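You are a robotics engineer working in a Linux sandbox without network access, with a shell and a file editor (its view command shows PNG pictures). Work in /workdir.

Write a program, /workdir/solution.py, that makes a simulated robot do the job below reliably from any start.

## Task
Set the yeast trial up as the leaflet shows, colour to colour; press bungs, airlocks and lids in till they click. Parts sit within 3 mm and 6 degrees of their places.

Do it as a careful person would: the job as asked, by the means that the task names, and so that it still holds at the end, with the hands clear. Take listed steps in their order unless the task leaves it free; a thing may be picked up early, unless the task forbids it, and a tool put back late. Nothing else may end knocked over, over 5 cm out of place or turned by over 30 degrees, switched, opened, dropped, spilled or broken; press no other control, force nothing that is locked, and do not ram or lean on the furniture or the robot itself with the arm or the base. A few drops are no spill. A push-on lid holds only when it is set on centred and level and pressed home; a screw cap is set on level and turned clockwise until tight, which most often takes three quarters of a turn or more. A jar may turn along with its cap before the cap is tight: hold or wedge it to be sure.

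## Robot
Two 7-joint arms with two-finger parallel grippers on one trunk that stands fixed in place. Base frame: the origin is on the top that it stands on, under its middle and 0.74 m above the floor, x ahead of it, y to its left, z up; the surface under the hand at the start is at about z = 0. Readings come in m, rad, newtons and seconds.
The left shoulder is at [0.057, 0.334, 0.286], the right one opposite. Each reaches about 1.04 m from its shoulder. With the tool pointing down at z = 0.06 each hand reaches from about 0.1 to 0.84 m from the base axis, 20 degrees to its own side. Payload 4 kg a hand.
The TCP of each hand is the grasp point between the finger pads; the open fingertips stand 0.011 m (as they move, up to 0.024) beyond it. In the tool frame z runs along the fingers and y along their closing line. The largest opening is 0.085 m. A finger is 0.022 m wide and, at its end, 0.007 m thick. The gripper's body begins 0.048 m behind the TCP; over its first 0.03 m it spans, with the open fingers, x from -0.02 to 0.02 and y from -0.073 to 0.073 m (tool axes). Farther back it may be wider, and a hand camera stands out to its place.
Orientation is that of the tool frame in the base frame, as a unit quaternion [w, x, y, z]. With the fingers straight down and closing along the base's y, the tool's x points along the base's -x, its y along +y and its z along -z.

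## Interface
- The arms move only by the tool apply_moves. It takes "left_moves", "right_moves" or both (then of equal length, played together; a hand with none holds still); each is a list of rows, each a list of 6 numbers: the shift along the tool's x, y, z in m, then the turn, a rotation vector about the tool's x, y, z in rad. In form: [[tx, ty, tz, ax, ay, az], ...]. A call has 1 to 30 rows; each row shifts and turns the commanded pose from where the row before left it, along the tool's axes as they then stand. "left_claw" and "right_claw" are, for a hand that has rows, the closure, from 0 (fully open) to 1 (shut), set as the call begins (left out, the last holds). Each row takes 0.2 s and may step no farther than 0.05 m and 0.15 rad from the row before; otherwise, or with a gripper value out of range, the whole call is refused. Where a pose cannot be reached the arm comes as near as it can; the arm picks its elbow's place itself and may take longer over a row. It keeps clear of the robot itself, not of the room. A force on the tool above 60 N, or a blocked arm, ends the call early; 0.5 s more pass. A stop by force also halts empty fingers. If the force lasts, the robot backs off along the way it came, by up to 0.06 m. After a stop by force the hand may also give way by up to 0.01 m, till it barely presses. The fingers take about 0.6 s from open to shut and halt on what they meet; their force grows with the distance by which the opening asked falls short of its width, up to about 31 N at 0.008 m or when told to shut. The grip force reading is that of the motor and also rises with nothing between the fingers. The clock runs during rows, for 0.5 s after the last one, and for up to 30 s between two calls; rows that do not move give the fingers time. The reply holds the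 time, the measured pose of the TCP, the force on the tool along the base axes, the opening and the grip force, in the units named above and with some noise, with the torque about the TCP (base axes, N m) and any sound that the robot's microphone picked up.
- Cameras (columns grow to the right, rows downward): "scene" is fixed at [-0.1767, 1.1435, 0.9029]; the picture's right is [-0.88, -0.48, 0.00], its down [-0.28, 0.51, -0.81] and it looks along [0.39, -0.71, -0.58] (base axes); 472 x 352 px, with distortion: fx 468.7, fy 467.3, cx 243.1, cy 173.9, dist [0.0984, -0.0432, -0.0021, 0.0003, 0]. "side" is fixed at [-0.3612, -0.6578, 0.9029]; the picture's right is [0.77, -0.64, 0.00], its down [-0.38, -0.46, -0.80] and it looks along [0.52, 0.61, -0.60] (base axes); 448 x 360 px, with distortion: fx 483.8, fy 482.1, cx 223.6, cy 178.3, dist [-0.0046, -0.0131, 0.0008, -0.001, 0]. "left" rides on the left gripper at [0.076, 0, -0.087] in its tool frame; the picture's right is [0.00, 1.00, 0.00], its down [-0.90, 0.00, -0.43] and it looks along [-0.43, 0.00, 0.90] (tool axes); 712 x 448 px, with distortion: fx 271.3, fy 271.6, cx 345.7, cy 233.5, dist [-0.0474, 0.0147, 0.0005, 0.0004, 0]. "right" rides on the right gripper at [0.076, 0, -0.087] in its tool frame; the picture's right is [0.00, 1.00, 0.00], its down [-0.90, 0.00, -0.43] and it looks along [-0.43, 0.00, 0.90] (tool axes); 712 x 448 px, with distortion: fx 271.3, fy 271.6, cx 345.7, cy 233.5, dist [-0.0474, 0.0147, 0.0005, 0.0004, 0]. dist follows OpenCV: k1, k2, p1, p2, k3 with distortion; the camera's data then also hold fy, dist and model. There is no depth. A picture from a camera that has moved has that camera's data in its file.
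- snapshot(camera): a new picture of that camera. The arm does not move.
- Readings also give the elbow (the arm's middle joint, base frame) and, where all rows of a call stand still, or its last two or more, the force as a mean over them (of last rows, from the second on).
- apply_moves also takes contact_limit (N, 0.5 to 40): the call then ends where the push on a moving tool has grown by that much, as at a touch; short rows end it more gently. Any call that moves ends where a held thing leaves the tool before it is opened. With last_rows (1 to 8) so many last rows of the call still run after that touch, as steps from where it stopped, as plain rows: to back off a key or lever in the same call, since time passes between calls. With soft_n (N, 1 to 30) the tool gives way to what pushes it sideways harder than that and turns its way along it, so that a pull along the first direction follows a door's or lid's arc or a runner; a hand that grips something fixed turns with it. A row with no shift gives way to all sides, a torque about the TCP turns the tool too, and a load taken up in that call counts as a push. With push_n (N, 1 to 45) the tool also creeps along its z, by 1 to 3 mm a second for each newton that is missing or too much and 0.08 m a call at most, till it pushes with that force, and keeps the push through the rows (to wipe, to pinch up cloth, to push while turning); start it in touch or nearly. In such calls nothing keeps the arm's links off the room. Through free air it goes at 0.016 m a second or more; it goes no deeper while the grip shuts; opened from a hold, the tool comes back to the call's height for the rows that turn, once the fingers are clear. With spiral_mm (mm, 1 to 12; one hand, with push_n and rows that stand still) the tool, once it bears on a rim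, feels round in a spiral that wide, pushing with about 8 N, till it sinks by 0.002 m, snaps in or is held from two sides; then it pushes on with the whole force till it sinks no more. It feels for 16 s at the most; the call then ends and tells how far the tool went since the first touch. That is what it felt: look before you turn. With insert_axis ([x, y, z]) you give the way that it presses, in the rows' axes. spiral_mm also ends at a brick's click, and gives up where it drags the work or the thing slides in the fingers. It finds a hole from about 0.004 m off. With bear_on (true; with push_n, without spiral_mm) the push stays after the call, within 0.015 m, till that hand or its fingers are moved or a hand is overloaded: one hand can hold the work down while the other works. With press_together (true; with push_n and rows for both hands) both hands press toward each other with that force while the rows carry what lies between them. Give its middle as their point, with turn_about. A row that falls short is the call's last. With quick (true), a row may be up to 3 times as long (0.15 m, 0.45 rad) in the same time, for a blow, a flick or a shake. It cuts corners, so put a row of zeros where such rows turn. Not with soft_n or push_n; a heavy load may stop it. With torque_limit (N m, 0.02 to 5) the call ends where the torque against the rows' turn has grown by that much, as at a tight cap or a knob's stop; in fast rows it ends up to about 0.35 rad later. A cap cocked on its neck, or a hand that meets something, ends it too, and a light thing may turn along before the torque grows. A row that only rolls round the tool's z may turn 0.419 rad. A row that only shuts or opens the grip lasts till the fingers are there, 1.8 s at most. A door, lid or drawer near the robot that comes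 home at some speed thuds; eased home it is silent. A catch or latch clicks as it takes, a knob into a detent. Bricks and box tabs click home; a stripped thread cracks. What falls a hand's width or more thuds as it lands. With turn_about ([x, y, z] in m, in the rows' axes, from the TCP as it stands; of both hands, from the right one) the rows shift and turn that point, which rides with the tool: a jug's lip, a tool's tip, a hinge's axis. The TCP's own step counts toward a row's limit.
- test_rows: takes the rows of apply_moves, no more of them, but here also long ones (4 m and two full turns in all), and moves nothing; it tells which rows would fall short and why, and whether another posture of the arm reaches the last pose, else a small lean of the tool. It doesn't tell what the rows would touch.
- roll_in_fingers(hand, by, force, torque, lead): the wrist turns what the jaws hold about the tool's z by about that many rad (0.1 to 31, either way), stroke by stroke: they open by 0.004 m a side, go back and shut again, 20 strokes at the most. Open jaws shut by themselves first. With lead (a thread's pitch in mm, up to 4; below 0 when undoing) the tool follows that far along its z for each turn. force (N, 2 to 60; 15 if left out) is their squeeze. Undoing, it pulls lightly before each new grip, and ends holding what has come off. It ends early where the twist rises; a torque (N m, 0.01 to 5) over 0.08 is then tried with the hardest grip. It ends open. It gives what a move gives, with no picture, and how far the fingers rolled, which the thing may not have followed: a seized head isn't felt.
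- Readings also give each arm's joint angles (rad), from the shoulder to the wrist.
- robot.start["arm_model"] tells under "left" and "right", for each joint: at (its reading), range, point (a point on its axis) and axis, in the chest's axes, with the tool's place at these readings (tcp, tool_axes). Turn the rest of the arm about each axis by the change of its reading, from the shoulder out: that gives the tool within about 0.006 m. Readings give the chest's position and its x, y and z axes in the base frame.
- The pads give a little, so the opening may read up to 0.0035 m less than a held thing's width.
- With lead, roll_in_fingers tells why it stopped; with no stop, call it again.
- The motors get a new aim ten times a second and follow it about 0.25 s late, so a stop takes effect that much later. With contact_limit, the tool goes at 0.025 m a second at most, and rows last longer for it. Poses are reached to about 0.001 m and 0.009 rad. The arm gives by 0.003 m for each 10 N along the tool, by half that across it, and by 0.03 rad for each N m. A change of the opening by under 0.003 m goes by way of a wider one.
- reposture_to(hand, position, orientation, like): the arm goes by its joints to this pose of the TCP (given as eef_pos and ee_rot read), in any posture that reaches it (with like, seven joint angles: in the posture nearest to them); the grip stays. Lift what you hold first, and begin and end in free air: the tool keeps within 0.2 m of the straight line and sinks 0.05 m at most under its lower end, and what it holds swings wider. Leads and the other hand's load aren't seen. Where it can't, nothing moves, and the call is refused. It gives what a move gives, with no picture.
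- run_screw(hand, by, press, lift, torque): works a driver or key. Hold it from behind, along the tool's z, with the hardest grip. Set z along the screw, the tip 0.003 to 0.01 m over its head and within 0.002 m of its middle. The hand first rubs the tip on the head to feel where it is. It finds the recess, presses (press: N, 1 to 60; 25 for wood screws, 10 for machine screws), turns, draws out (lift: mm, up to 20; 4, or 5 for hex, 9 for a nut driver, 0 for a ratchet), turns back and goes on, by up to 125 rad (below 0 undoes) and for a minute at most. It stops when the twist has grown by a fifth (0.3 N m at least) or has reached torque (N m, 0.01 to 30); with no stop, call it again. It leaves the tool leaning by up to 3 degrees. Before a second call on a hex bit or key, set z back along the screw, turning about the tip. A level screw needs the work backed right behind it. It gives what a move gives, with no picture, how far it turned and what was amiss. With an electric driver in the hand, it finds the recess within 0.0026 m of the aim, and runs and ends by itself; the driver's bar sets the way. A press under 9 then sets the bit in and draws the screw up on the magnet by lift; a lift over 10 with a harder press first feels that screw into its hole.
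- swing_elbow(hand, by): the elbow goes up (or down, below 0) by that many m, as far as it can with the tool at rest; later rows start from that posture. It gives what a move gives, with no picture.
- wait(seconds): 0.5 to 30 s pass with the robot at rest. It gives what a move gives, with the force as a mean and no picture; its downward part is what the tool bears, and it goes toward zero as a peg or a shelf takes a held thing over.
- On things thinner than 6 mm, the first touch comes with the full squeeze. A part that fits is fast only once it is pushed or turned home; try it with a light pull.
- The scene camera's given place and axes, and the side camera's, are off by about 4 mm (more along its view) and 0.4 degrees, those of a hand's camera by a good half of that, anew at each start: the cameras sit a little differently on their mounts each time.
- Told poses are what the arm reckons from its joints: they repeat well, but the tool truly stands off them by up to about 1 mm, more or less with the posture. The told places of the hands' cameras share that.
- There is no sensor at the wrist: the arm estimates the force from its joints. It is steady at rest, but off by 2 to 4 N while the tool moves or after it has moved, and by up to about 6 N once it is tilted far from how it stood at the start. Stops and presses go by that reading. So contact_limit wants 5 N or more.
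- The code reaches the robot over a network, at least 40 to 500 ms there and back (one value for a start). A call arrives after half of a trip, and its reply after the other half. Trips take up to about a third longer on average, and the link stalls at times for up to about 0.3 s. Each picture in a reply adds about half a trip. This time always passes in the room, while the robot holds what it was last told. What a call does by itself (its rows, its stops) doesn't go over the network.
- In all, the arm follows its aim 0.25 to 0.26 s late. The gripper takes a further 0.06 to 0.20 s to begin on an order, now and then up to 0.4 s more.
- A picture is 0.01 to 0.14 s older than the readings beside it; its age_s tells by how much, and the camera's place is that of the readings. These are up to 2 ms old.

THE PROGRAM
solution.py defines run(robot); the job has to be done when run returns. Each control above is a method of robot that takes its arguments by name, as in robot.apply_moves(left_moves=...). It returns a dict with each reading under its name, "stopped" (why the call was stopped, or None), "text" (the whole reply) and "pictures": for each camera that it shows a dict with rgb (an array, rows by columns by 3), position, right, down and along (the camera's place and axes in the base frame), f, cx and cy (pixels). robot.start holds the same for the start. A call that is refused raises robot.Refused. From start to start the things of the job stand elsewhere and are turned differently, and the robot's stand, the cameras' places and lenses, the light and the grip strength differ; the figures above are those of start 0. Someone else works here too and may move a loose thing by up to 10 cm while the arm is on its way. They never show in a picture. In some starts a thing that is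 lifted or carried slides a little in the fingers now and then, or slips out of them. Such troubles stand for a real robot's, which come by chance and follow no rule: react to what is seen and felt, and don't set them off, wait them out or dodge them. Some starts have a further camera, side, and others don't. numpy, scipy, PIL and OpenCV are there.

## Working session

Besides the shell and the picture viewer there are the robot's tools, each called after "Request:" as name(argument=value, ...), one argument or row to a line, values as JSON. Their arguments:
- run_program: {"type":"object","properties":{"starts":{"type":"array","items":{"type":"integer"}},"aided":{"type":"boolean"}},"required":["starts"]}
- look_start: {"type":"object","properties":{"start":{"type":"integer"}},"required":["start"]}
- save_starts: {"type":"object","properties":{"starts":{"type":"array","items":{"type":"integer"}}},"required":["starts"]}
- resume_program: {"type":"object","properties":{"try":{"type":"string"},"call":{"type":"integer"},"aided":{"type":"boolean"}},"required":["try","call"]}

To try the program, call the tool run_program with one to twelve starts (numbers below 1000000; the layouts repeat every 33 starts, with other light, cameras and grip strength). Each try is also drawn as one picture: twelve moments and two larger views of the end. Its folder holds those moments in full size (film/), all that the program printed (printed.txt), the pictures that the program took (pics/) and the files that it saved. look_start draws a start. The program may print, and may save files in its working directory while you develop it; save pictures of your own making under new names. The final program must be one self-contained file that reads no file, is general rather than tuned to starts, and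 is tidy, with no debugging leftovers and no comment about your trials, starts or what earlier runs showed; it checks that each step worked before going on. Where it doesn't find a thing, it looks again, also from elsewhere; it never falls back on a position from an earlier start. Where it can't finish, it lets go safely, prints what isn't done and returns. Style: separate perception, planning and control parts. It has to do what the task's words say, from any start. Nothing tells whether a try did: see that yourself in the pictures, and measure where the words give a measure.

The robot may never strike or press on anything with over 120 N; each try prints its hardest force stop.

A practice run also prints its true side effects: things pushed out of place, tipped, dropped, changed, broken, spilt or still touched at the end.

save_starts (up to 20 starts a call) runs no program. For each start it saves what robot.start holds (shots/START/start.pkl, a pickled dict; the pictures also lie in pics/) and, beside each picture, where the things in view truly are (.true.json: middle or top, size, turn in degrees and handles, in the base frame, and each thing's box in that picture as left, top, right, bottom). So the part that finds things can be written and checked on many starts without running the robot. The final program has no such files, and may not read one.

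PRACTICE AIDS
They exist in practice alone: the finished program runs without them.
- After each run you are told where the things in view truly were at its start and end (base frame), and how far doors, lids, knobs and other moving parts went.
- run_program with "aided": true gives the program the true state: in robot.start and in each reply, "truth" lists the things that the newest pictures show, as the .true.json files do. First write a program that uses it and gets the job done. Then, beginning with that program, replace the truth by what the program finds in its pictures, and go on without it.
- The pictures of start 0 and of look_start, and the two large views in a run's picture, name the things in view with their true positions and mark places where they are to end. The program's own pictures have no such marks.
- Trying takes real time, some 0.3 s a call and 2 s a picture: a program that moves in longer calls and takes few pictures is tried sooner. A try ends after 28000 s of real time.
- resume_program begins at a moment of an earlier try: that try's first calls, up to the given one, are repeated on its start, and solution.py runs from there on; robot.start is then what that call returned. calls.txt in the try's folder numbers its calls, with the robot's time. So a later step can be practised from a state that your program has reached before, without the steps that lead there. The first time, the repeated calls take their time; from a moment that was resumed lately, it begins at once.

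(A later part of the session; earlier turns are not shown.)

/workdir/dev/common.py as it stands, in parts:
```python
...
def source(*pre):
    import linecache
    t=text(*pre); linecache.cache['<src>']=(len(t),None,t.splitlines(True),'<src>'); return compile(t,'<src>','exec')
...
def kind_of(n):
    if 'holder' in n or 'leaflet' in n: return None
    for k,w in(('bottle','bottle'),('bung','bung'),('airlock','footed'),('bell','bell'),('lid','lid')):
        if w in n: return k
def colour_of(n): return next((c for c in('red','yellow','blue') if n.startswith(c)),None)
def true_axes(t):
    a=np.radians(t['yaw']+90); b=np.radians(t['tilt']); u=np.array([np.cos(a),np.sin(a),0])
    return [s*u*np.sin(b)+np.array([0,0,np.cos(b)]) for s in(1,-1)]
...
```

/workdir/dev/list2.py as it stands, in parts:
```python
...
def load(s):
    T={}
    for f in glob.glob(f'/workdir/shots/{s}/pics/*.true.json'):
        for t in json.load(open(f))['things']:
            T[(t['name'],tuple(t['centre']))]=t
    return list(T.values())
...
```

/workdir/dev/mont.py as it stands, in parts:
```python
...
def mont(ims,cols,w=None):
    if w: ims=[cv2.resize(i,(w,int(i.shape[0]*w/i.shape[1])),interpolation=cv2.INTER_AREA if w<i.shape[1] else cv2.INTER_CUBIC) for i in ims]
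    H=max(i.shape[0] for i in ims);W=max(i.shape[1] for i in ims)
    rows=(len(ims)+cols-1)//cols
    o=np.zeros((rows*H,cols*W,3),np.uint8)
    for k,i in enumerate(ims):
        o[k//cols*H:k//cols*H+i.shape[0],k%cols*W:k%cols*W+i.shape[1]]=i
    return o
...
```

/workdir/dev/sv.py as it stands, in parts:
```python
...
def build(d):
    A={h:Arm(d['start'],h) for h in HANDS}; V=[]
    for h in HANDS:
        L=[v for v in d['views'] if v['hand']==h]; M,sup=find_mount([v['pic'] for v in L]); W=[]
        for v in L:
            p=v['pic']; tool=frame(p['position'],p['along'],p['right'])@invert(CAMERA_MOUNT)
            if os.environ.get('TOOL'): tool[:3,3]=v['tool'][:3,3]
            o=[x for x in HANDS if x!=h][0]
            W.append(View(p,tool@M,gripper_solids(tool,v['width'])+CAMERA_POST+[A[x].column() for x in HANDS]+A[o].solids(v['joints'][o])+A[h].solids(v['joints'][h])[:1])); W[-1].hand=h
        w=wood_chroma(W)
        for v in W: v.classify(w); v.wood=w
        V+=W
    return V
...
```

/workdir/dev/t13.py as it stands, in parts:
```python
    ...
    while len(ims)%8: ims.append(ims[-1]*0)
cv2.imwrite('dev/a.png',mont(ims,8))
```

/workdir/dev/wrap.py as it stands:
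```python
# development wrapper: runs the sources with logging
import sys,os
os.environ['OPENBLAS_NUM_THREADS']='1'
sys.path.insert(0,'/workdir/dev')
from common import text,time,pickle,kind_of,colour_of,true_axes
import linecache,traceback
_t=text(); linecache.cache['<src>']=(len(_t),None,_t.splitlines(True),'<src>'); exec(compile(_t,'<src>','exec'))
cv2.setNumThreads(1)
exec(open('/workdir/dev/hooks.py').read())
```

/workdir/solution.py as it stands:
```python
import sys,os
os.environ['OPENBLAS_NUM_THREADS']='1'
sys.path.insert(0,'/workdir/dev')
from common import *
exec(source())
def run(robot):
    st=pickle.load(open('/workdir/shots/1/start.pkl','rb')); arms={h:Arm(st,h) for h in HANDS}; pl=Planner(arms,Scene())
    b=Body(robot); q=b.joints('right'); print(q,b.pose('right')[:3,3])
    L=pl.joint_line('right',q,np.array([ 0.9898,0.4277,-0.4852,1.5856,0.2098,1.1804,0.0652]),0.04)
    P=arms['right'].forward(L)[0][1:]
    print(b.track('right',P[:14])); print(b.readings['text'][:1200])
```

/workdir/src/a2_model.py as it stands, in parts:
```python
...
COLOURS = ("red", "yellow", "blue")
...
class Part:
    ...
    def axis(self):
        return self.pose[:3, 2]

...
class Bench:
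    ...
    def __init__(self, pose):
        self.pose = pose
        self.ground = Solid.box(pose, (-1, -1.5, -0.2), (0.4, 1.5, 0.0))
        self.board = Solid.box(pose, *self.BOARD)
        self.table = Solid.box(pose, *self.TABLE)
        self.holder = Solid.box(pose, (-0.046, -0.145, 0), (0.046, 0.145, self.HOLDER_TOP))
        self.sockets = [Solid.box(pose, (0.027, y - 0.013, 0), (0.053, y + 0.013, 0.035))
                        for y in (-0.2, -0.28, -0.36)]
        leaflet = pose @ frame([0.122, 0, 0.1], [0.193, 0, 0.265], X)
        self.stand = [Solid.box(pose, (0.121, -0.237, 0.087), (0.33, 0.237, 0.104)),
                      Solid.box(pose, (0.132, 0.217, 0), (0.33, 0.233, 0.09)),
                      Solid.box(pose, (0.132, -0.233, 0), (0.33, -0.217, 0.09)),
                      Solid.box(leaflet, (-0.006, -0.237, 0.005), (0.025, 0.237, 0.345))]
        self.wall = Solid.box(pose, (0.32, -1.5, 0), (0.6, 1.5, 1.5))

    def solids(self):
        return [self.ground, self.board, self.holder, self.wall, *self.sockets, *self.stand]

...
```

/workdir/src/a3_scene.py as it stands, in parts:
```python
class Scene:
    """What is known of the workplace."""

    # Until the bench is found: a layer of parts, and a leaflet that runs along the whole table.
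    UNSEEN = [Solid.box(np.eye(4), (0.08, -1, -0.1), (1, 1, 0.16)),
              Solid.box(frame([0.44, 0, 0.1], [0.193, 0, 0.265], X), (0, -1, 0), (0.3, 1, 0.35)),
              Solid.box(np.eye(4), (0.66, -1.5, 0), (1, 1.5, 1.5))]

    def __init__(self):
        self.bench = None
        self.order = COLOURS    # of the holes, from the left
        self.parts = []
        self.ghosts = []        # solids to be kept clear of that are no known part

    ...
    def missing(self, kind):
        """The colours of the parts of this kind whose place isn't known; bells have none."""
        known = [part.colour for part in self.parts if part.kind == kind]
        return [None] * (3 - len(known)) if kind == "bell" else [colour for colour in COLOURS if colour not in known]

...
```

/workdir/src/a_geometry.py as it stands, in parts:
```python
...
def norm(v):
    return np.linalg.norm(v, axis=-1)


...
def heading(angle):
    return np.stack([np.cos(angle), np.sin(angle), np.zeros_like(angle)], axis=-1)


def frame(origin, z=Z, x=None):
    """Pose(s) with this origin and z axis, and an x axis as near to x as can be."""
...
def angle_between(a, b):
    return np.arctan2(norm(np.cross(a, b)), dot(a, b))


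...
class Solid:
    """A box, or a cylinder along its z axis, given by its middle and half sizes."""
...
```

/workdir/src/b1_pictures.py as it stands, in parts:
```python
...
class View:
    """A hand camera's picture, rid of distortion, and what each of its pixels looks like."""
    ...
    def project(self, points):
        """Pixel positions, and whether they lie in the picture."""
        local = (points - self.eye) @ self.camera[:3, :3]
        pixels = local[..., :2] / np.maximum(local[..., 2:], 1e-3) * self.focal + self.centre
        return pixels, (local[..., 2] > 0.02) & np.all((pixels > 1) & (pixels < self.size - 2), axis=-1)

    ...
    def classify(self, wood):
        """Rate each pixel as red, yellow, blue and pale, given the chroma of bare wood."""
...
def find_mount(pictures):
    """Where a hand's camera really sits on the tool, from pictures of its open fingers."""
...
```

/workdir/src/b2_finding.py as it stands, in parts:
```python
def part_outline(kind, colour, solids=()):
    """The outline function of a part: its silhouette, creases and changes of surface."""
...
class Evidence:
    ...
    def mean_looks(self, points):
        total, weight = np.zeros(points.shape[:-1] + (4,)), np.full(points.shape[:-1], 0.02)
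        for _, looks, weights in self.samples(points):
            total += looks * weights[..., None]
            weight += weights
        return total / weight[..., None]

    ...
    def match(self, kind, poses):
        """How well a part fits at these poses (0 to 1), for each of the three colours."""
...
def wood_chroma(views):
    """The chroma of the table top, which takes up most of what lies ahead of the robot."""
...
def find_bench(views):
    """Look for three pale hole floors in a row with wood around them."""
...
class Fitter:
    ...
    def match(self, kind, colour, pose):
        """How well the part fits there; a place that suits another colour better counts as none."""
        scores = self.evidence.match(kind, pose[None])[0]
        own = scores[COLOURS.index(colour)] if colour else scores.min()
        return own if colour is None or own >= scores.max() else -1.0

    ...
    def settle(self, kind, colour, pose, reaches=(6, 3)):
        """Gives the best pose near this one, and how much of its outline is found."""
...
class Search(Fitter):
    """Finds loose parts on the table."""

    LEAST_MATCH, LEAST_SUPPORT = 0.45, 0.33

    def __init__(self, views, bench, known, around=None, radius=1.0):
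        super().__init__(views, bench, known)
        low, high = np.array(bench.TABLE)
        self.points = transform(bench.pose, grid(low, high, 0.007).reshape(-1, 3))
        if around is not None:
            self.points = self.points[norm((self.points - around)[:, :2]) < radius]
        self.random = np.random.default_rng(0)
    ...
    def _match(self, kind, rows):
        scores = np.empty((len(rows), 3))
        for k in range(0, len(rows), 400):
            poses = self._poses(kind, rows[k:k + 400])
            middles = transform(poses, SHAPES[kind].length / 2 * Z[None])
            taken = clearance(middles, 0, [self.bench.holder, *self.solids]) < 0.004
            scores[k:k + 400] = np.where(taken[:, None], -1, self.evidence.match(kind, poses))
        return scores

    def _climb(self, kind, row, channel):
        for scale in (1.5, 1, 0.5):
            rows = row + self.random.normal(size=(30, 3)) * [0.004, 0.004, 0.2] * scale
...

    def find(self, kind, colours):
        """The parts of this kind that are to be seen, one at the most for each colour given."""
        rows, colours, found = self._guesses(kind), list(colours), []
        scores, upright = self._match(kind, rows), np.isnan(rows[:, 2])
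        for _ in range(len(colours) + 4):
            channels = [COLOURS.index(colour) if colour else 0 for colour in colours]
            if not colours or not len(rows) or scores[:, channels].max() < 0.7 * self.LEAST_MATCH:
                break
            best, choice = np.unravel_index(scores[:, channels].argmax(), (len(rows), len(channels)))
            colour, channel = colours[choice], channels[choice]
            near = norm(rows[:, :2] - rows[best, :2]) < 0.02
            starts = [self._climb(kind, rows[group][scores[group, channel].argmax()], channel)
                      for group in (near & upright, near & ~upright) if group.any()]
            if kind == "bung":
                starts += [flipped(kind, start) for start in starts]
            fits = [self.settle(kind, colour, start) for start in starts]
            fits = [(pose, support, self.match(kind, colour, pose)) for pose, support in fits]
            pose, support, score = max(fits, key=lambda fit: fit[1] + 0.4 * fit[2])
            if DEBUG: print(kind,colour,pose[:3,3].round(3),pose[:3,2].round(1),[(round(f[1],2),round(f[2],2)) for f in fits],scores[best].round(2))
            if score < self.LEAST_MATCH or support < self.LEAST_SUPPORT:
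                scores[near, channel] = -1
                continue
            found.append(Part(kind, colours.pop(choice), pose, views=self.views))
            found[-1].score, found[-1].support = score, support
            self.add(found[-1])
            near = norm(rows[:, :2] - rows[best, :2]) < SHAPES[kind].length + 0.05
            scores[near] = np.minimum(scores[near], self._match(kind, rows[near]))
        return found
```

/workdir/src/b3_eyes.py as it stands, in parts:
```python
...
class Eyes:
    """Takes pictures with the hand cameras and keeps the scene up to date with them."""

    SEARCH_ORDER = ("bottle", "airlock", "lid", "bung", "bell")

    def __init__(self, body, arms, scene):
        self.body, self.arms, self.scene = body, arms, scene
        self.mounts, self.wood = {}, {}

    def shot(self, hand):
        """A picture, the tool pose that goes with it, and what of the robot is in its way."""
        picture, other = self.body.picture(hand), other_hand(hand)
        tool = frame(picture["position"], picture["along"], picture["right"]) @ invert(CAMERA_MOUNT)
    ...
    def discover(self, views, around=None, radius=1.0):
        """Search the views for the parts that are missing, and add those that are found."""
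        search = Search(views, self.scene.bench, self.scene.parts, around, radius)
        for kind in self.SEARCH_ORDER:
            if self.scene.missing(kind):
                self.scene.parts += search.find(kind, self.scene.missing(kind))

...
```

```bash
cd /workdir; cp dev/wrap.py solution.py; python3 - <<'E'
s=open('src/a2_model.py').read()
s=s.replace("""        self.wall = Solid.box(pose, (0.32, -1.5, 0), (0.6, 1.5, 1.5))
""","""        self.room = [Solid.box(pose, (0.32, -1.5, 0), (0.6, 1.5, 1.5)),         # wall
                     Solid.box(pose, (0.11, -1.5, 0.65), (0.6, -0.11, 1.5)),    # shelves on it
                     Solid.box(pose, (-0.5, -1.5, 0), (0.6, -0.605, 0.2))]      # next worktop
""").replace("self.holder, self.wall, *self.sockets","self.holder, *self.room, *self.sockets")
open('src/a2_model.py','w').write(s)
s=open('src/a3_scene.py').read()
s=s.replace("""    # Until the bench is found: a layer of parts, and a leaflet that runs along the whole table.
    UNSEEN = [Solid.box(np.eye(4), (0.08, -1, -0.1), (1, 1, 0.16)),
""","""    # Until the bench is found: a layer of parts, and a leaflet and shelves all along the wall.
    UNSEEN = [Solid.box(np.eye(4), (0.08, -1, -0.1), (1, 1, 0.16)),
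              Solid.box(np.eye(4), (0.46, -1.5, 0.65), (1, 0.1, 1.5)),
""")
open('src/a3_scene.py','w').write(s)
E
cat > dev/rp.py <<'E'
from common import *
exec(source())
def loadall(path):
    f=open(path,'rb'); out=[]
    while True:
        try: out.append(pickle.load(f))
        except EOFError: return out
def rdir(r): return glob.glob(f'/workdir/runs/{r}*')[0]
def shots(r):
    R=loadall(rdir(r)+'/shots.pkl'); M={}
    for x in R:
        if x['mount'] is not None: M[x['hand']]=x['mount'],x['wood']
    for x in R:
        if x['hand'] in M: x['mount'],x['wood']=M[x['hand']]
    return R
def view_of(x):
    p=dict(x['pic']); p['rgb']=cv2.imdecode(p['rgb'],1)
    v=View(p,x['tool']@x['mount'],[Solid(*o) for o in x['occ']]); v.tool=x['tool']; v.classify(x['wood']); v.rec=x; return v
def survey_of(r):
    R=shots(r); k=next((i for i,x in enumerate(R) if x['parts']),len(R)); return [view_of(x) for x in R[:min(k,12)]],R
def truths(recs):
    T=[]
    for x in recs:
        for t in x['truth'] or []:
            if kind_of(t['name']) and not any(u['name']==t['name'] and norm(np.array(u['centre'])-t['centre'])<0.01 for u in T): T.append(t)
    return T
def crop(v,pt,half=40,z=4,img=None):
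    px=v.project(np.array(pt)[None])[0][0]; M=np.array([[z,0,half*z-px[0]*z],[0,z,half*z-px[1]*z]])
    return cv2.warpAffine(np.ascontiguousarray(v.rgb[...,::-1] if img is None else img),M,(2*half*z,2*half*z),flags=cv2.INTER_CUBIC),M
def draw(im,M,v,kind,colour,pose,col=(0,255,0),solids=()):
    p=part_outline(kind,colour,solids)(pose,v)[0]
    for q in v.project(p)[0]: cv2.circle(im,tuple(np.round(M@np.append(q,1)).astype(int)),1,col,-1)
def lookimg(v):
    L=v.looks.astype(int); return np.clip(np.dstack([L[...,2]+L[...,3]*.6,L[...,1]+L[...,3]*.6,L[...,0]+L[...,1]+L[...,3]*.6]),0,255).astype(np.uint8)
E
cat > dev/t21.py <<'E'
from rp import *
V,R=survey_of('012_start6')
ims=[v.rgb[...,::-1] for v in V[:10]]
cv2.imwrite('dev/a.png',mont(ims,3,520))
ims=[]
for v in V[:10]:
    if v.project(np.array([[.293,.473,.08]]))[1][0]: ims+=[crop(v,[.293,.473,.08],55,2)[0],crop(v,[.293,.473,.08],55,2,lookimg(v))[0]]
cv2.imwrite('dev/b.png',mont(ims,6))
import rp; rp.DEBUG=1
b=find_bench(V[:9]); S=Search(V[:10],b,[]); S.find('bottle',COLOURS)
print(S.evidence.match('bottle',frame([.293,.473,.012])[None]),S.settle('bottle','yellow',frame([.293,.473,.012]))[1])
E
python3 dev/t21.py
```

```text
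Traceback (most recent call last):
  File "/workdir/dev/t21.py", line 2, in <module>
    V,R=survey_of('012_start6')
        ~~~~~~~~~^^^^^^^^^^^^^^
  File "/workdir/dev/rp.py", line 20, in survey_of
    R=shots(r); k=next((i for i,x in enumerate(R) if x['parts']),len(R)); return [view_of(x) for x in R[:min(k,12)]],R
                                                                                  ~~~~~~~^^^
  File "/workdir/dev/rp.py", line 18, in view_of
    v=View(p,x['tool']@x['mount'],[Solid(*o) for o in x['occ']]); v.tool=x['tool']; v.classify(x['wood']); v.rec=x; return v
             ~~~~~~~~~^~~~~~~~~~~
ValueError: matmul: Input operand 1 does not have enough dimensions (has 0, gufunc core with signature (n?,k),(k,m?)->(n?,m?) requires 1)
```

View /workdir/dev/a.png

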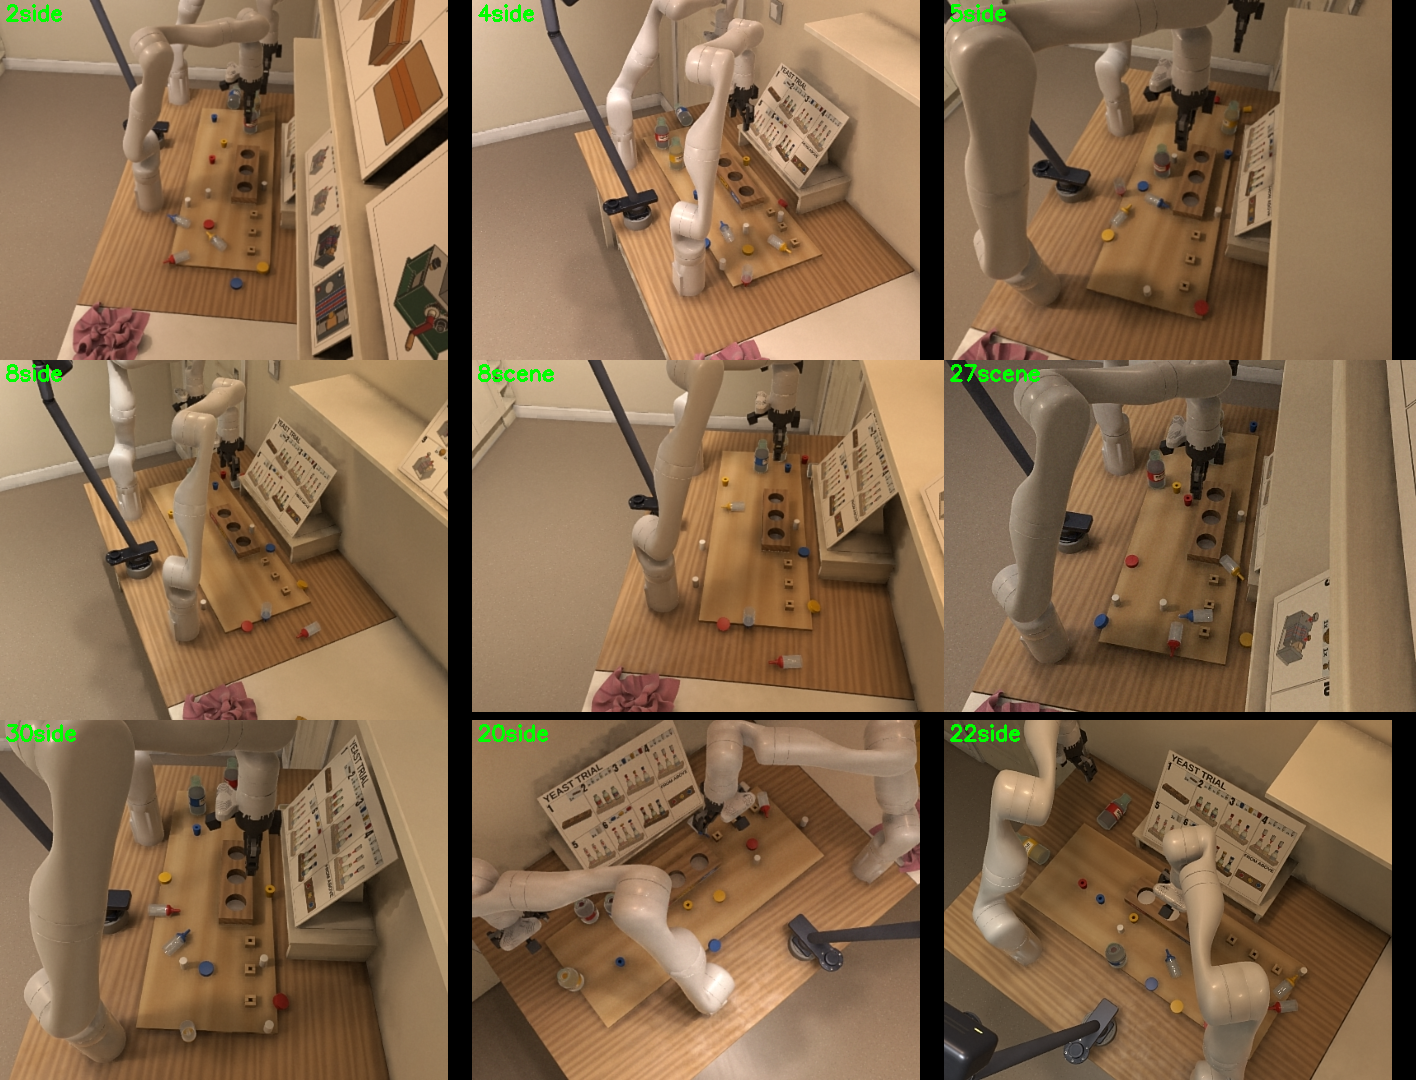

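View /workdir/dev/b.png

```text
The path /workdir/dev/b.png does not exist. Please provide a valid path.
```

```bash
cd /workdir; rm -f dev/[abc].png; python3 - <<'E'
s=open('dev/rp.py').read()
s=s.replace("""    for x in R:
        if x['hand'] in M""","""    for h in HANDS:
        if h not in M:
            X_=[x for x in R if x['hand']==h]; P=[dict(x['pic'],rgb=cv2.imdecode(x['pic']['rgb'],1)) for x in X_]; m=find_mount(P)[0]
            M[h]=m,wood_chroma([View(p,x['tool']@m,[Solid(*o) for o in x['occ']]) for p,x in zip(P,X_)])
    for x in R:
        if x['hand'] in M""")
open('dev/rp.py','w').write(s)
E
python3 dev/t21.py
```

```text
bottle red [0.201 0.408 0.012] [-0. -0.  1.] [(np.float64(0.55), np.float64(0.88)), (np.float64(0.07), np.float64(0.49))] [0.74 0.   0.  ]
bottle yellow [0.219 0.171 0.052] [-0.9 -0.4 -0.2] [(np.float64(0.05), np.float64(0.39)), (np.float64(0.09), np.float64(0.73))] [0.   0.73 0.  ]
bottle yellow [ 0.359 -0.284  0.058] [ 0.9  0.5 -0.2] [(np.float64(0.07), np.float64(0.38)), (np.float64(0.15), np.float64(0.58))] [0.   0.72 0.  ]
bottle yellow [ 0.449 -0.283  0.035] [-1.  -0.3  0.1] [(np.float64(0.06), np.float64(0.45)), (np.float64(0.07), np.float64(0.63))] [0.   0.64 0.  ]
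bottle yellow [0.111 0.118 0.04 ] [0.9 0.5 0. ] [(np.float64(0.06), np.float64(0.32)), (np.float64(0.07), np.float64(0.52))] [0.   0.63 0.  ]
bottle yellow [ 0.341 -0.272  0.027] [ 0.8 -0.5 -0.1] [(np.float64(0.05), np.float64(0.45)), (np.float64(0.06), np.float64(0.64))] [0.   0.62 0.  ]
bottle yellow [0.293 0.472 0.012] [-0.  0.  1.] [(np.float64(0.58), np.float64(0.66)), (np.float64(0.07), np.float64(0.36))] [0.  0.6 0. ]
[[0. 0. 0.]] 0.520176614961277
```

```bash
cd /workdir; python3 - <<'E'
s=open('src/b3_eyes.py').read()
s=s.replace("""    SEARCH_ORDER = ("bottle", "airlock", "lid", "bung", "bell")
""","""    # What is plain to see comes first and is then left out.  A bell may look like a bit of anything.
    SEARCH_ORDER = [*itertools.product((0.46, 0.34), ("bottle", "airlock", "lid", "bung")), (0.42, "bell")]
""")
s=s.replace("""        for kind in self.SEARCH_ORDER:
            if self.scene.missing(kind):
                self.scene.parts += search.find(kind, self.scene.missing(kind))""","""        for least_support, kind in self.SEARCH_ORDER:
            if self.scene.missing(kind):
                self.scene.parts += search.find(kind, self.scene.missing(kind), least_support)""")
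open('src/b3_eyes.py','w').write(s)
s=open('src/b2_finding.py').read()
s=s.replace("LEAST_MATCH, LEAST_SUPPORT = 0.45, 0.33","LEAST_MATCH = 0.45").replace("def find(self, kind, colours):","def find(self, kind, colours, least_support):").replace("support < self.LEAST_SUPPORT","support < least_support").replace("range(len(colours) + 4)","range(len(colours) + 6)")
open('src/b2_finding.py','w').write(s)
E
cat > dev/t22.py <<'E'
from rp import *
import rp
def check(r,verbose=0):
    V,R=survey_of(r); T=truths([v.rec for v in V]); t0=time.process_time()
    sc=Scene(); sc.bench=find_bench(V); E=Eyes(None,None,sc); E.discover(V)
    out=[]; used=[]
    for p in sc.parts:
        c=[t for t in T if kind_of(t['name'])==p.kind and (p.kind=='bell' or colour_of(t['name'])==p.colour)]
        t=min(c,key=lambda t:norm(p.middle-t['centre'])) if c else None
        e=norm(p.middle-t['centre'])*1000 if t else 999
        tilt=np.degrees(np.arccos(np.clip(p.axis[2],-1,1))); dt=abs(min(tilt,180-tilt)-min(t['tilt'],180-t['tilt'])) if t else 0
        ax=min(np.degrees(min(angle_between(p.axis,a),angle_between(-p.axis,a) if p.kind in('bell','bung') else 9)) for a in true_axes(t)) if t and t['tilt']>60 else 0
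        if e>2.2 or dt>5 or ax>5 or p.support<0.46 or p.score<0.55 or verbose: out.append(f'{(p.colour or "-")[0]}-{p.kind} e{e:.1f} tilt{tilt:.0f}/{t and t["tilt"]} ax{ax:.0f} m{p.score:.2f} s{p.support:.2f}')
    print(r,len(V),f'cpu{time.process_time()-t0:.0f}',out,[(k,sc.missing(k)) for k in STEPS if sc.missing(k)],flush=True)
    return V,sc,T
if __name__=='__main__':
    for r in sys.argv[1:]: check(r)
E
export OPENBLAS_NUM_THREADS=1; python3 dev/t22.py 012_start6 012_start1
```

```text
012_start6 10 cpu8 [] [('bell', [None, None, None])]
012_start1 12 cpu6 [] []
```

```bash
cd /workdir; cat > dev/t21.py <<'E'
from t22 import *
import rp
V,sc,T=check('012_start6')
rp.DEBUG=1
S=Search(V,sc.bench,sc.parts); S.find('bell',[None]*3,.42)
ims=[]
for t in T:
    if kind_of(t['name'])=='bell':
        c=np.array(t['centre']); P=frame(c-0.018*Z); print(c,S.evidence.match('bell',P[None]),S.settle('bell',None,P)[1])
        for v in sorted(V,key=lambda v:norm(v.eye-c))[:4]: ims+=[crop(v,c,25,3)[0],crop(v,c,25,3,lookimg(v))[0]]
cv2.imwrite('dev/b.png',mont(ims,8))
cv2.imwrite('dev/a.png',mont([v.rgb[...,::-1] for v in V],3,480))
E
python3 dev/t21.py
```

```text
012_start6 10 cpu9 [] [('bell', [None, None, None])]
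bell None [0.114 0.177 0.01 ] [ 0. -1. -0.] [(np.float64(0.25), np.float64(0.88)), (np.float64(0.33), np.float64(0.9))] [0.92 0.92 0.92]
bell None [0.114 0.164 0.01 ] [ 0. -1.  0.] [(np.float64(0.24), np.float64(0.8)), (np.float64(0.3), np.float64(0.89))] [0.91 0.91 0.91]
bell None [0.079 0.154 0.01 ] [-0.6 -0.8  0. ] [(np.float64(0.01), np.float64(0.88)), (np.float64(0.01), np.float64(0.91))] [0.91 0.91 0.91]
bell None [0.014 0.197 0.01 ] [ 0.9 -0.4  0. ] [(np.float64(0.02), np.float64(0.89)), (np.float64(0.03), np.float64(0.91))] [0.91 0.91 0.91]
bell None [0.046 0.197 0.01 ] [-1. -0.  0.] [(np.float64(0.02), np.float64(0.89)), (np.float64(0.01), np.float64(0.91))] [0.9 0.9 0.9]
bell None [0.077 0.103 0.01 ] [-0.9 -0.3 -0. ] [(np.float64(0.01), np.float64(0.88)), (np.float64(0.02), np.float64(0.89))] [0.9 0.9 0.9]
bell None [0.073 0.19  0.   ] [-0. -0.  1.] [(np.float64(0.02), np.float64(0.89)), (np.float64(0.01), np.float64(0.91))] [0.9 0.9 0.9]
bell None [0.028 0.2   0.01 ] [-1.   0.2  0. ] [(np.float64(0.0), np.float64(0.89)), (np.float64(0.0), np.float64(0.9))] [0.9 0.9 0.9]
bell None [0.029 0.113 0.01 ] [ 0.8 -0.6  0. ] [(np.float64(0.0), np.float64(0.89)), (np.float64(0.0), np.float64(0.9))] [0.9 0.9 0.9]
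[0.128 0.189 0.03 ] [[0.8237 0.8237 0.8561]] 0.8388223998278413
[ 0.368 -0.182  0.03 ] [[0.9007 0.9007 0.9007]] 0.7709972644471588
[ 0.195 -0.116  0.03 ] [[0.8598 0.8598 0.8598]] 0.8041982939551642
```

View /workdir/dev/a.png

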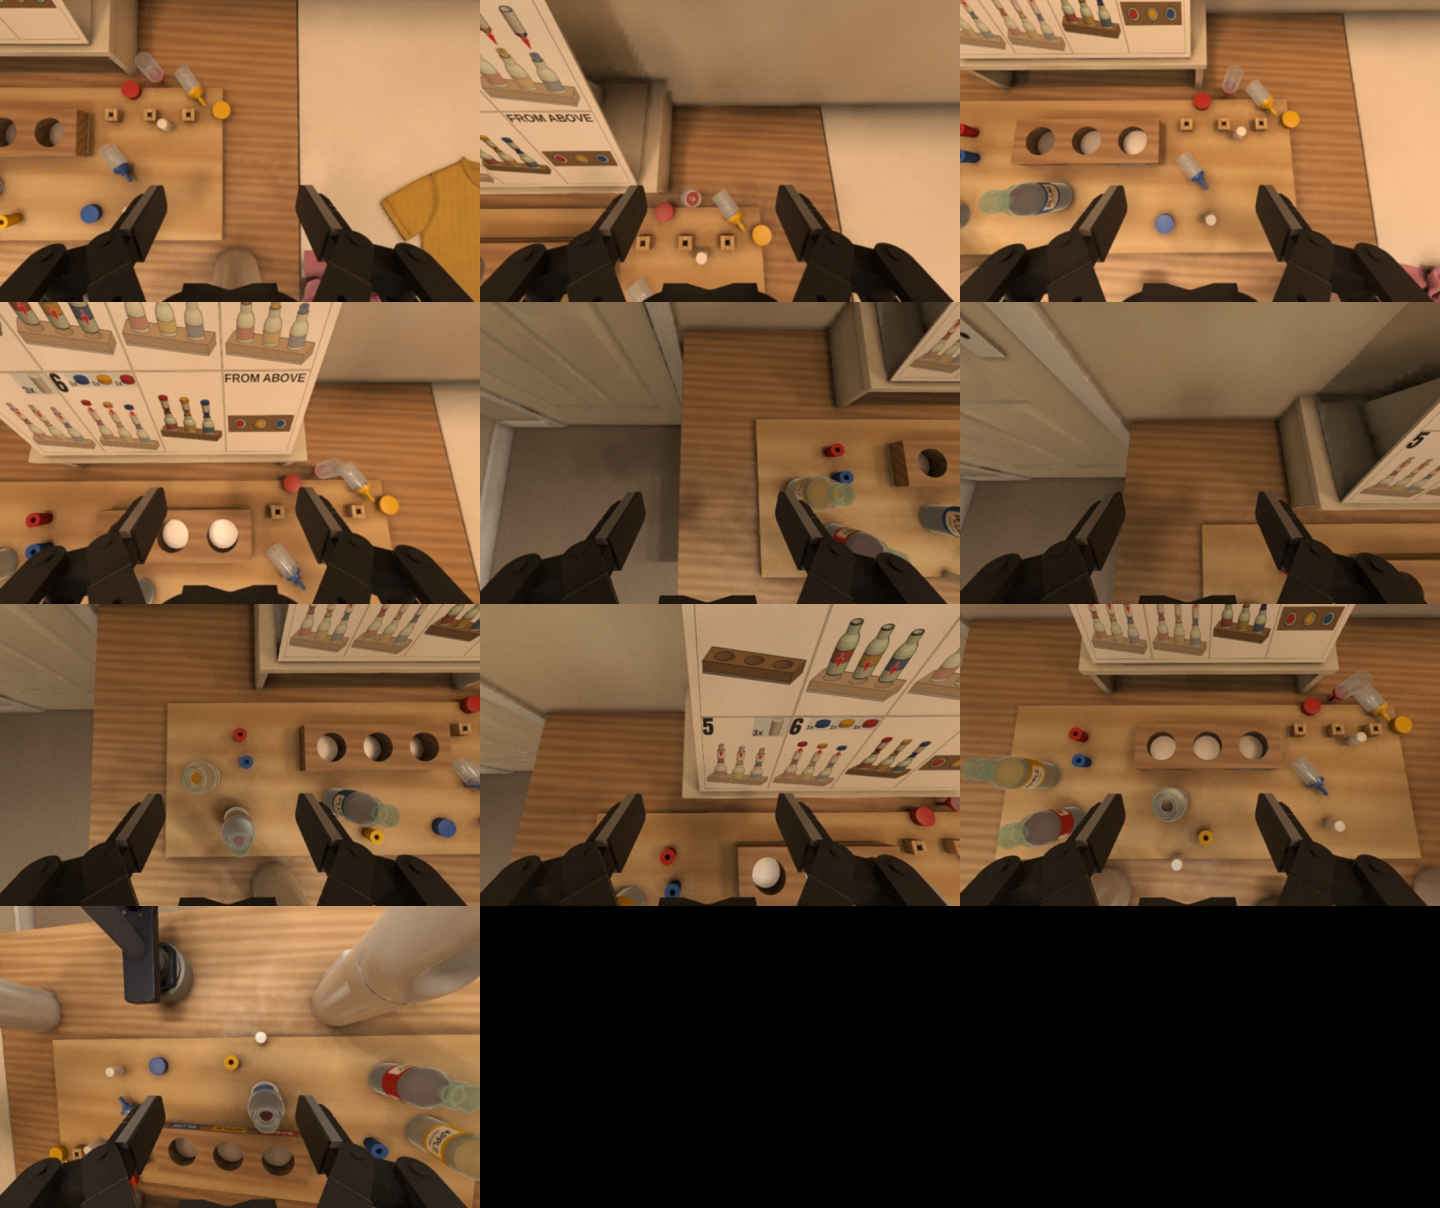

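```bash
cd /workdir; python3 - <<'E'
s=open('src/b2_finding.py').read()
s=s.replace("""            scores[k:k + 400] = np.where(taken[:, None], -1, self.evidence.match(kind, poses))
""","""            scores[k:k + 400] = np.where(taken[:, None], -1, self.evidence.match(kind, poses))
            if kind == "bell":    # a sheen on the wood is pale, too, but all around
                around = self.evidence.mean_looks(middles + 0.03 * self.RING)[..., PALE]
                scores[k:k + 400] -= 0.7 * np.median(around, axis=1, keepdims=True)
""").replace("""    LEAST_MATCH = 0.45
""","""    LEAST_MATCH = 0.45
    RING = heading(np.arange(8) * np.pi / 4)
""")
open('src/b2_finding.py','w').write(s)
E
python3 dev/t22.py 012_start6 012_start1
```

```text
012_start6 10 cpu9 ['--bell e164.3 tilt90/0 ax0 m0.50 s0.70'] []
012_start1 12 cpu6 [] []
```

Request:
run_program(
  starts=[6,1],
  aided=true,
)

```text
start 6: the program ran to its end; ended at 29 s after 15 calls; force stops 0; side effects: none; picture: runs/014_start6/film.png
truly, at the start (base frame, m): red-labelled trial bottle middle [0.201, 0.409, 0.08], turned -87.0 degrees; airlock bell middle [0.128, 0.189, 0.03], turned -53.0 degrees; yellow-labelled trial bottle middle [0.293, 0.473, 0.08], turned 156.0 degrees; airlock bell middle [0.368, -0.182, 0.03], turned 61.0 degrees; blue-labelled trial bottle middle [0.239, 0.198, 0.08], turned 8.0 degrees; airlock bell middle [0.195, -0.116, 0.03], turned 65.0 degrees; red bung middle [0.378, 0.402, 0.027], turned -70.0 degrees; red-footed airlock middle [0.471, -0.164, 0.044], turned 136.0 degrees; red airlock lid middle [0.446, -0.105, 0.019], turned -11.0 degrees; yellow bung middle [0.173, 0.135, 0.027], turned 154.0 degrees; yellow-footed airlock middle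 [0.446, -0.239, 0.028], turned 125.0 degrees; yellow airlock lid middle [0.402, -0.298, 0.019], turned -109.0 degrees; blue bung middle [0.322, 0.39, 0.027], turned -105.0 degrees; blue-footed airlock middle [0.287, -0.086, 0.028], turned 127.0 degrees; blue airlock lid middle [0.184, -0.025, 0.019], turned 38.0 degrees; yeast trial leaflet middle [0.587, 0.13, 0.233], turned -90.0 degrees
truly, at the end (base frame, m): red-labelled trial bottle middle [0.201, 0.409, 0.08], turned -87.0 degrees; airlock bell middle [0.128, 0.189, 0.03], turned -53.0 degrees; yellow-labelled trial bottle middle [0.293, 0.473, 0.08], turned 156.0 degrees; airlock bell middle [0.368, -0.182, 0.03], turned 61.0 degrees; blue-labelled trial bottle middle [0.239, 0.198, 0.08], turned 8.0 degrees; airlock bell middle [0.195, -0.116, 0.03], turned 65.0 degrees; red bung middle [0.378, 0.402, 0.027], turned -70.0 degrees; red-footed airlock middle [0.471, -0.164, 0.044], turned 136.0 degrees; red airlock lid middle [0.446, -0.105, 0.019], turned -11.0 degrees; yellow bung middle [0.173, 0.135, 0.027], turned 154.0 degrees; yellow-footed airlock middle [0.446, -0.239, 0.028], turned 125.0 degrees; yellow airlock lid middle [0.402, -0.298, 0.019], turned -109.0 degrees; blue bung middle [0.322, 0.39, 0.027], turned -105.0 degrees; blue-footed airlock middle [0.287, -0.086, 0.028], turned 127.0 degrees; blue airlock lid middle [0.184, -0.025, 0.019], turned 38.0 degrees; yeast trial leaflet middle [0.587, 0.13, 0.233], turned -90.0 degrees
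Giving up: the left hand can't get a view of the table.
The right hand stays where it is: found no clear way.
Not done: red bottle, yellow bottle, blue bottle, red bung, yellow bung, blue bung, red airlock, yellow airlock, blue airlock, red bell, yellow bell, blue bell, red lid, yellow lid, blue lid
wall37 cpu2

start 1: the program ran to its end; ended at 32 s after 16 calls; force stops 0; side effects: none; picture: runs/014_start1/film.png
truly, at the start (base frame, m): red-labelled trial bottle middle [0.488, 0.268, 0.068], turned 103.0 degrees; airlock bell middle [0.476, -0.523, 0.018], turned -33.0 degrees; yellow-labelled trial bottle middle [0.256, 0.133, 0.08], turned 82.0 degrees; airlock bell middle [0.275, -0.371, 0.03], turned 47.0 degrees; blue-labelled trial bottle middle [0.168, 0.102, 0.08], turned 105.0 degrees; airlock bell middle [0.439, -0.317, 0.03], turned -28.0 degrees; red bung middle [0.27, 0.015, 0.027], turned 9.0 degrees; red-footed airlock middle [0.344, -0.354, 0.028], turned -128.0 degrees; red airlock lid middle [0.231, -0.201, 0.019], turned 52.0 degrees; yellow bung middle [0.283, 0.273, 0.027], turned -99.0 degrees; yellow-footed airlock middle [0.197, -0.141, 0.028], turned 23.0 degrees; yellow airlock lid middle [0.433, -0.417, 0.019], turned -53.0 degrees; blue bung middle [0.39, 0.35, 0.015], turned 123.0 degrees; blue-footed airlock middle [0.209, -0.528, 0.028], turned 170.0 degrees; blue airlock lid middle [0.171, -0.293, 0.019], turned 50.0 degrees; yeast trial leaflet middle [0.584, -0.127, 0.233], turned -88.0 degrees
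truly, at the end (base frame, m): red-labelled trial bottle middle [0.488, 0.268, 0.068], turned 103.0 degrees; airlock bell middle [0.476, -0.523, 0.018], turned -33.0 degrees; yellow-labelled trial bottle middle [0.256, 0.133, 0.08], turned 82.0 degrees; airlock bell middle [0.275, -0.371, 0.03], turned 47.0 degrees; blue-labelled trial bottle middle [0.168, 0.102, 0.08], turned 105.0 degrees; airlock bell middle [0.439, -0.317, 0.03], turned -28.0 degrees; red bung middle [0.27, 0.015, 0.027], turned 9.0 degrees; red-footed airlock middle [0.344, -0.354, 0.028], turned -128.0 degrees; red airlock lid middle [0.231, -0.201, 0.019], turned 52.0 degrees; yellow bung middle [0.283, 0.273, 0.027], turned -99.0 degrees; yellow-footed airlock middle [0.197, -0.141, 0.028], turned 23.0 degrees; yellow airlock lid middle [0.433, -0.417, 0.019], turned -53.0 degrees; blue bung middle [0.39, 0.35, 0.015], turned 123.0 degrees; blue-footed airlock middle [0.209, -0.528, 0.028], turned 170.0 degrees; blue airlock lid middle [0.171, -0.293, 0.019], turned 50.0 degrees; yeast trial leaflet middle [0.584, -0.127, 0.233], turned -88.0 degrees
truly, parts that move: door lever turns from 0 (shut) to 40 (open) degrees: -0 at the start, -0 to -0 on the way, -0 at the end
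Giving up: the left hand can't get a view of the table.
The right hand stays where it is: found no clear way.
Not done: red bottle, yellow bottle, blue bottle, red bung, yellow bung, blue bung, red airlock, yellow airlock, blue airlock, red bell, yellow bell, blue bell, red lid, yellow lid, blue lid
wall41 cpu2
```

```bash
cd /workdir; cat dev/tp.py; cat dev/list2.py | head -20
```

```text
from common import *
from list2 import load
exec(source('a','b','c')); G=globals()
def true_pose(t,B=None):
    k=kind_of(t['name']); ax=true_axes(t)
    a=ax[int(os.environ.get('FLIP',0))]
    if k=='lid' and t['tilt']>5 and B is not None:
        u=max([X,-X,Y,-Y],key=lambda a:B.board.distance(np.array(t['centre'])*[1,1,0]+a*[.02,.02,0])); b=np.radians(t['tilt']); a=u*np.sin(b)+Z*np.cos(b)
    return frame(np.array(t['centre'])-a*SHAPES[k].length/2,a)
def world(s):
    st=pickle.load(open(f'/workdir/shots/{s%33}/start.pkl','rb'))
    A={h:Arm(st,h) for h in HANDS}; S=Scene(); S.bench=Bench(frame([*holder_xy(s),0]))
    for t in load(s%33):
        if kind_of(t['name']): S.parts.append(Part(kind_of(t['name']),colour_of(t['name']),true_pose(t,S.bench)))
    return st,A,S,Planner(A,S)
def describe(p,t):
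    H=invert(p.pose)@t.take
    return f"{t.hand[0]} {'fit ' if t.final else 'down'} c{t.cost:.1f} phi{np.degrees(np.arctan2(-H[2,0],-H[2,2])):.0f} lean{np.degrees(np.arccos(-t.take[2,2])):.0f}"
if __name__=='__main__':
  for k in STEPS: print(k,len(holds_for(k).costs),end=' ')
  print()
  for s in map(int,sys.argv[1:]):
    st,A,S,P=world(s); t0=time.time(); out=[]
    S.ghosts=S.finished_stacks()
    for p in S.loose():
        if p.kind=='bottle': continue
        c=P.take_cost(p,p.pose,[q for q in S.parts if STEPS.index(q.kind)<=STEPS.index(p.kind)])
        if c>2.5:
            S.ghosts=[]; tk=P.takes(p,p.pose); c0=min(x.min() for x,_ in tk.values())
            if c0<c-1:
                t=P.put_down(p,tk,lambda g:0,c0+1.5)
                out.append(f'early {p.kind} {c:.1f}>{c0:.1f} '+(describe(p,t) if t else 'NONE'))
                if t: p.pose=t.goal
            else: out.append(f'hard {p.kind} {c:.1f} {c0:.1f} {(p.middle-S.bench.pose[:3,3]).round(3)}')
            S.ghosts=S.finished_stacks()
    S.ghosts=[]
    for k in STEPS:
        for col in sorted(('yellow','red','blue'),key=lambda c:k=='bottle' and [p for p in S.loose(k) if p.colour==c][0].axis[2]>.5):
            p=[p for p in S.loose(k) if p.colour in(col,None)][0]
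            for i in range(3):
                t=P.next_transfer(p,S.seat(k,col))
                if not t: out.append(f'FAIL {k} {col} {(p.middle-S.bench.pose[:3,3]).round(3)}'); break
                if not t.final or t.cost>2.5: out.append(f'{k} {col[0]} '+describe(p,t))
                p.pose=t.goal
                if t.final: break
            p.placed=True; p.colour=col; p.pose=shifted(S.bench.hole(COLOURS.index(col)),SHAPES[k].seat*Z)
    print(s,f'{time.time()-t0:.0f}s','; '.join(out))
import json,glob,pickle,collections
import numpy as np
def load(s):
    T={}
    for f in glob.glob(f'/workdir/shots/{s}/pics/*.true.json'):
        for t in json.load(open(f))['things']:
            T[(t['name'],tuple(t['centre']))]=t
    return list(T.values())
if __name__=='__main__':
  K=collections.defaultdict(list)
  for s in range(33):
    T=load(s)
    ref=[t for t in T if 'leaflet' in t['name'] or 'holder' in t['name']]
    print(s,[(t['name'][:6],t['centre'],t['yaw']) for t in ref])
    for t in T:
        for k in ('bottle','bung','footed','bell','lid'):
            if k in t['name'] and 'holder' not in t['name']: K[k].append((s,t,ref[0]))
  for k,v in K.items():
    print('=====',k)
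    c=collections.Counter((t['tilt'],t['centre'][2]) for s,t,r in v)
```

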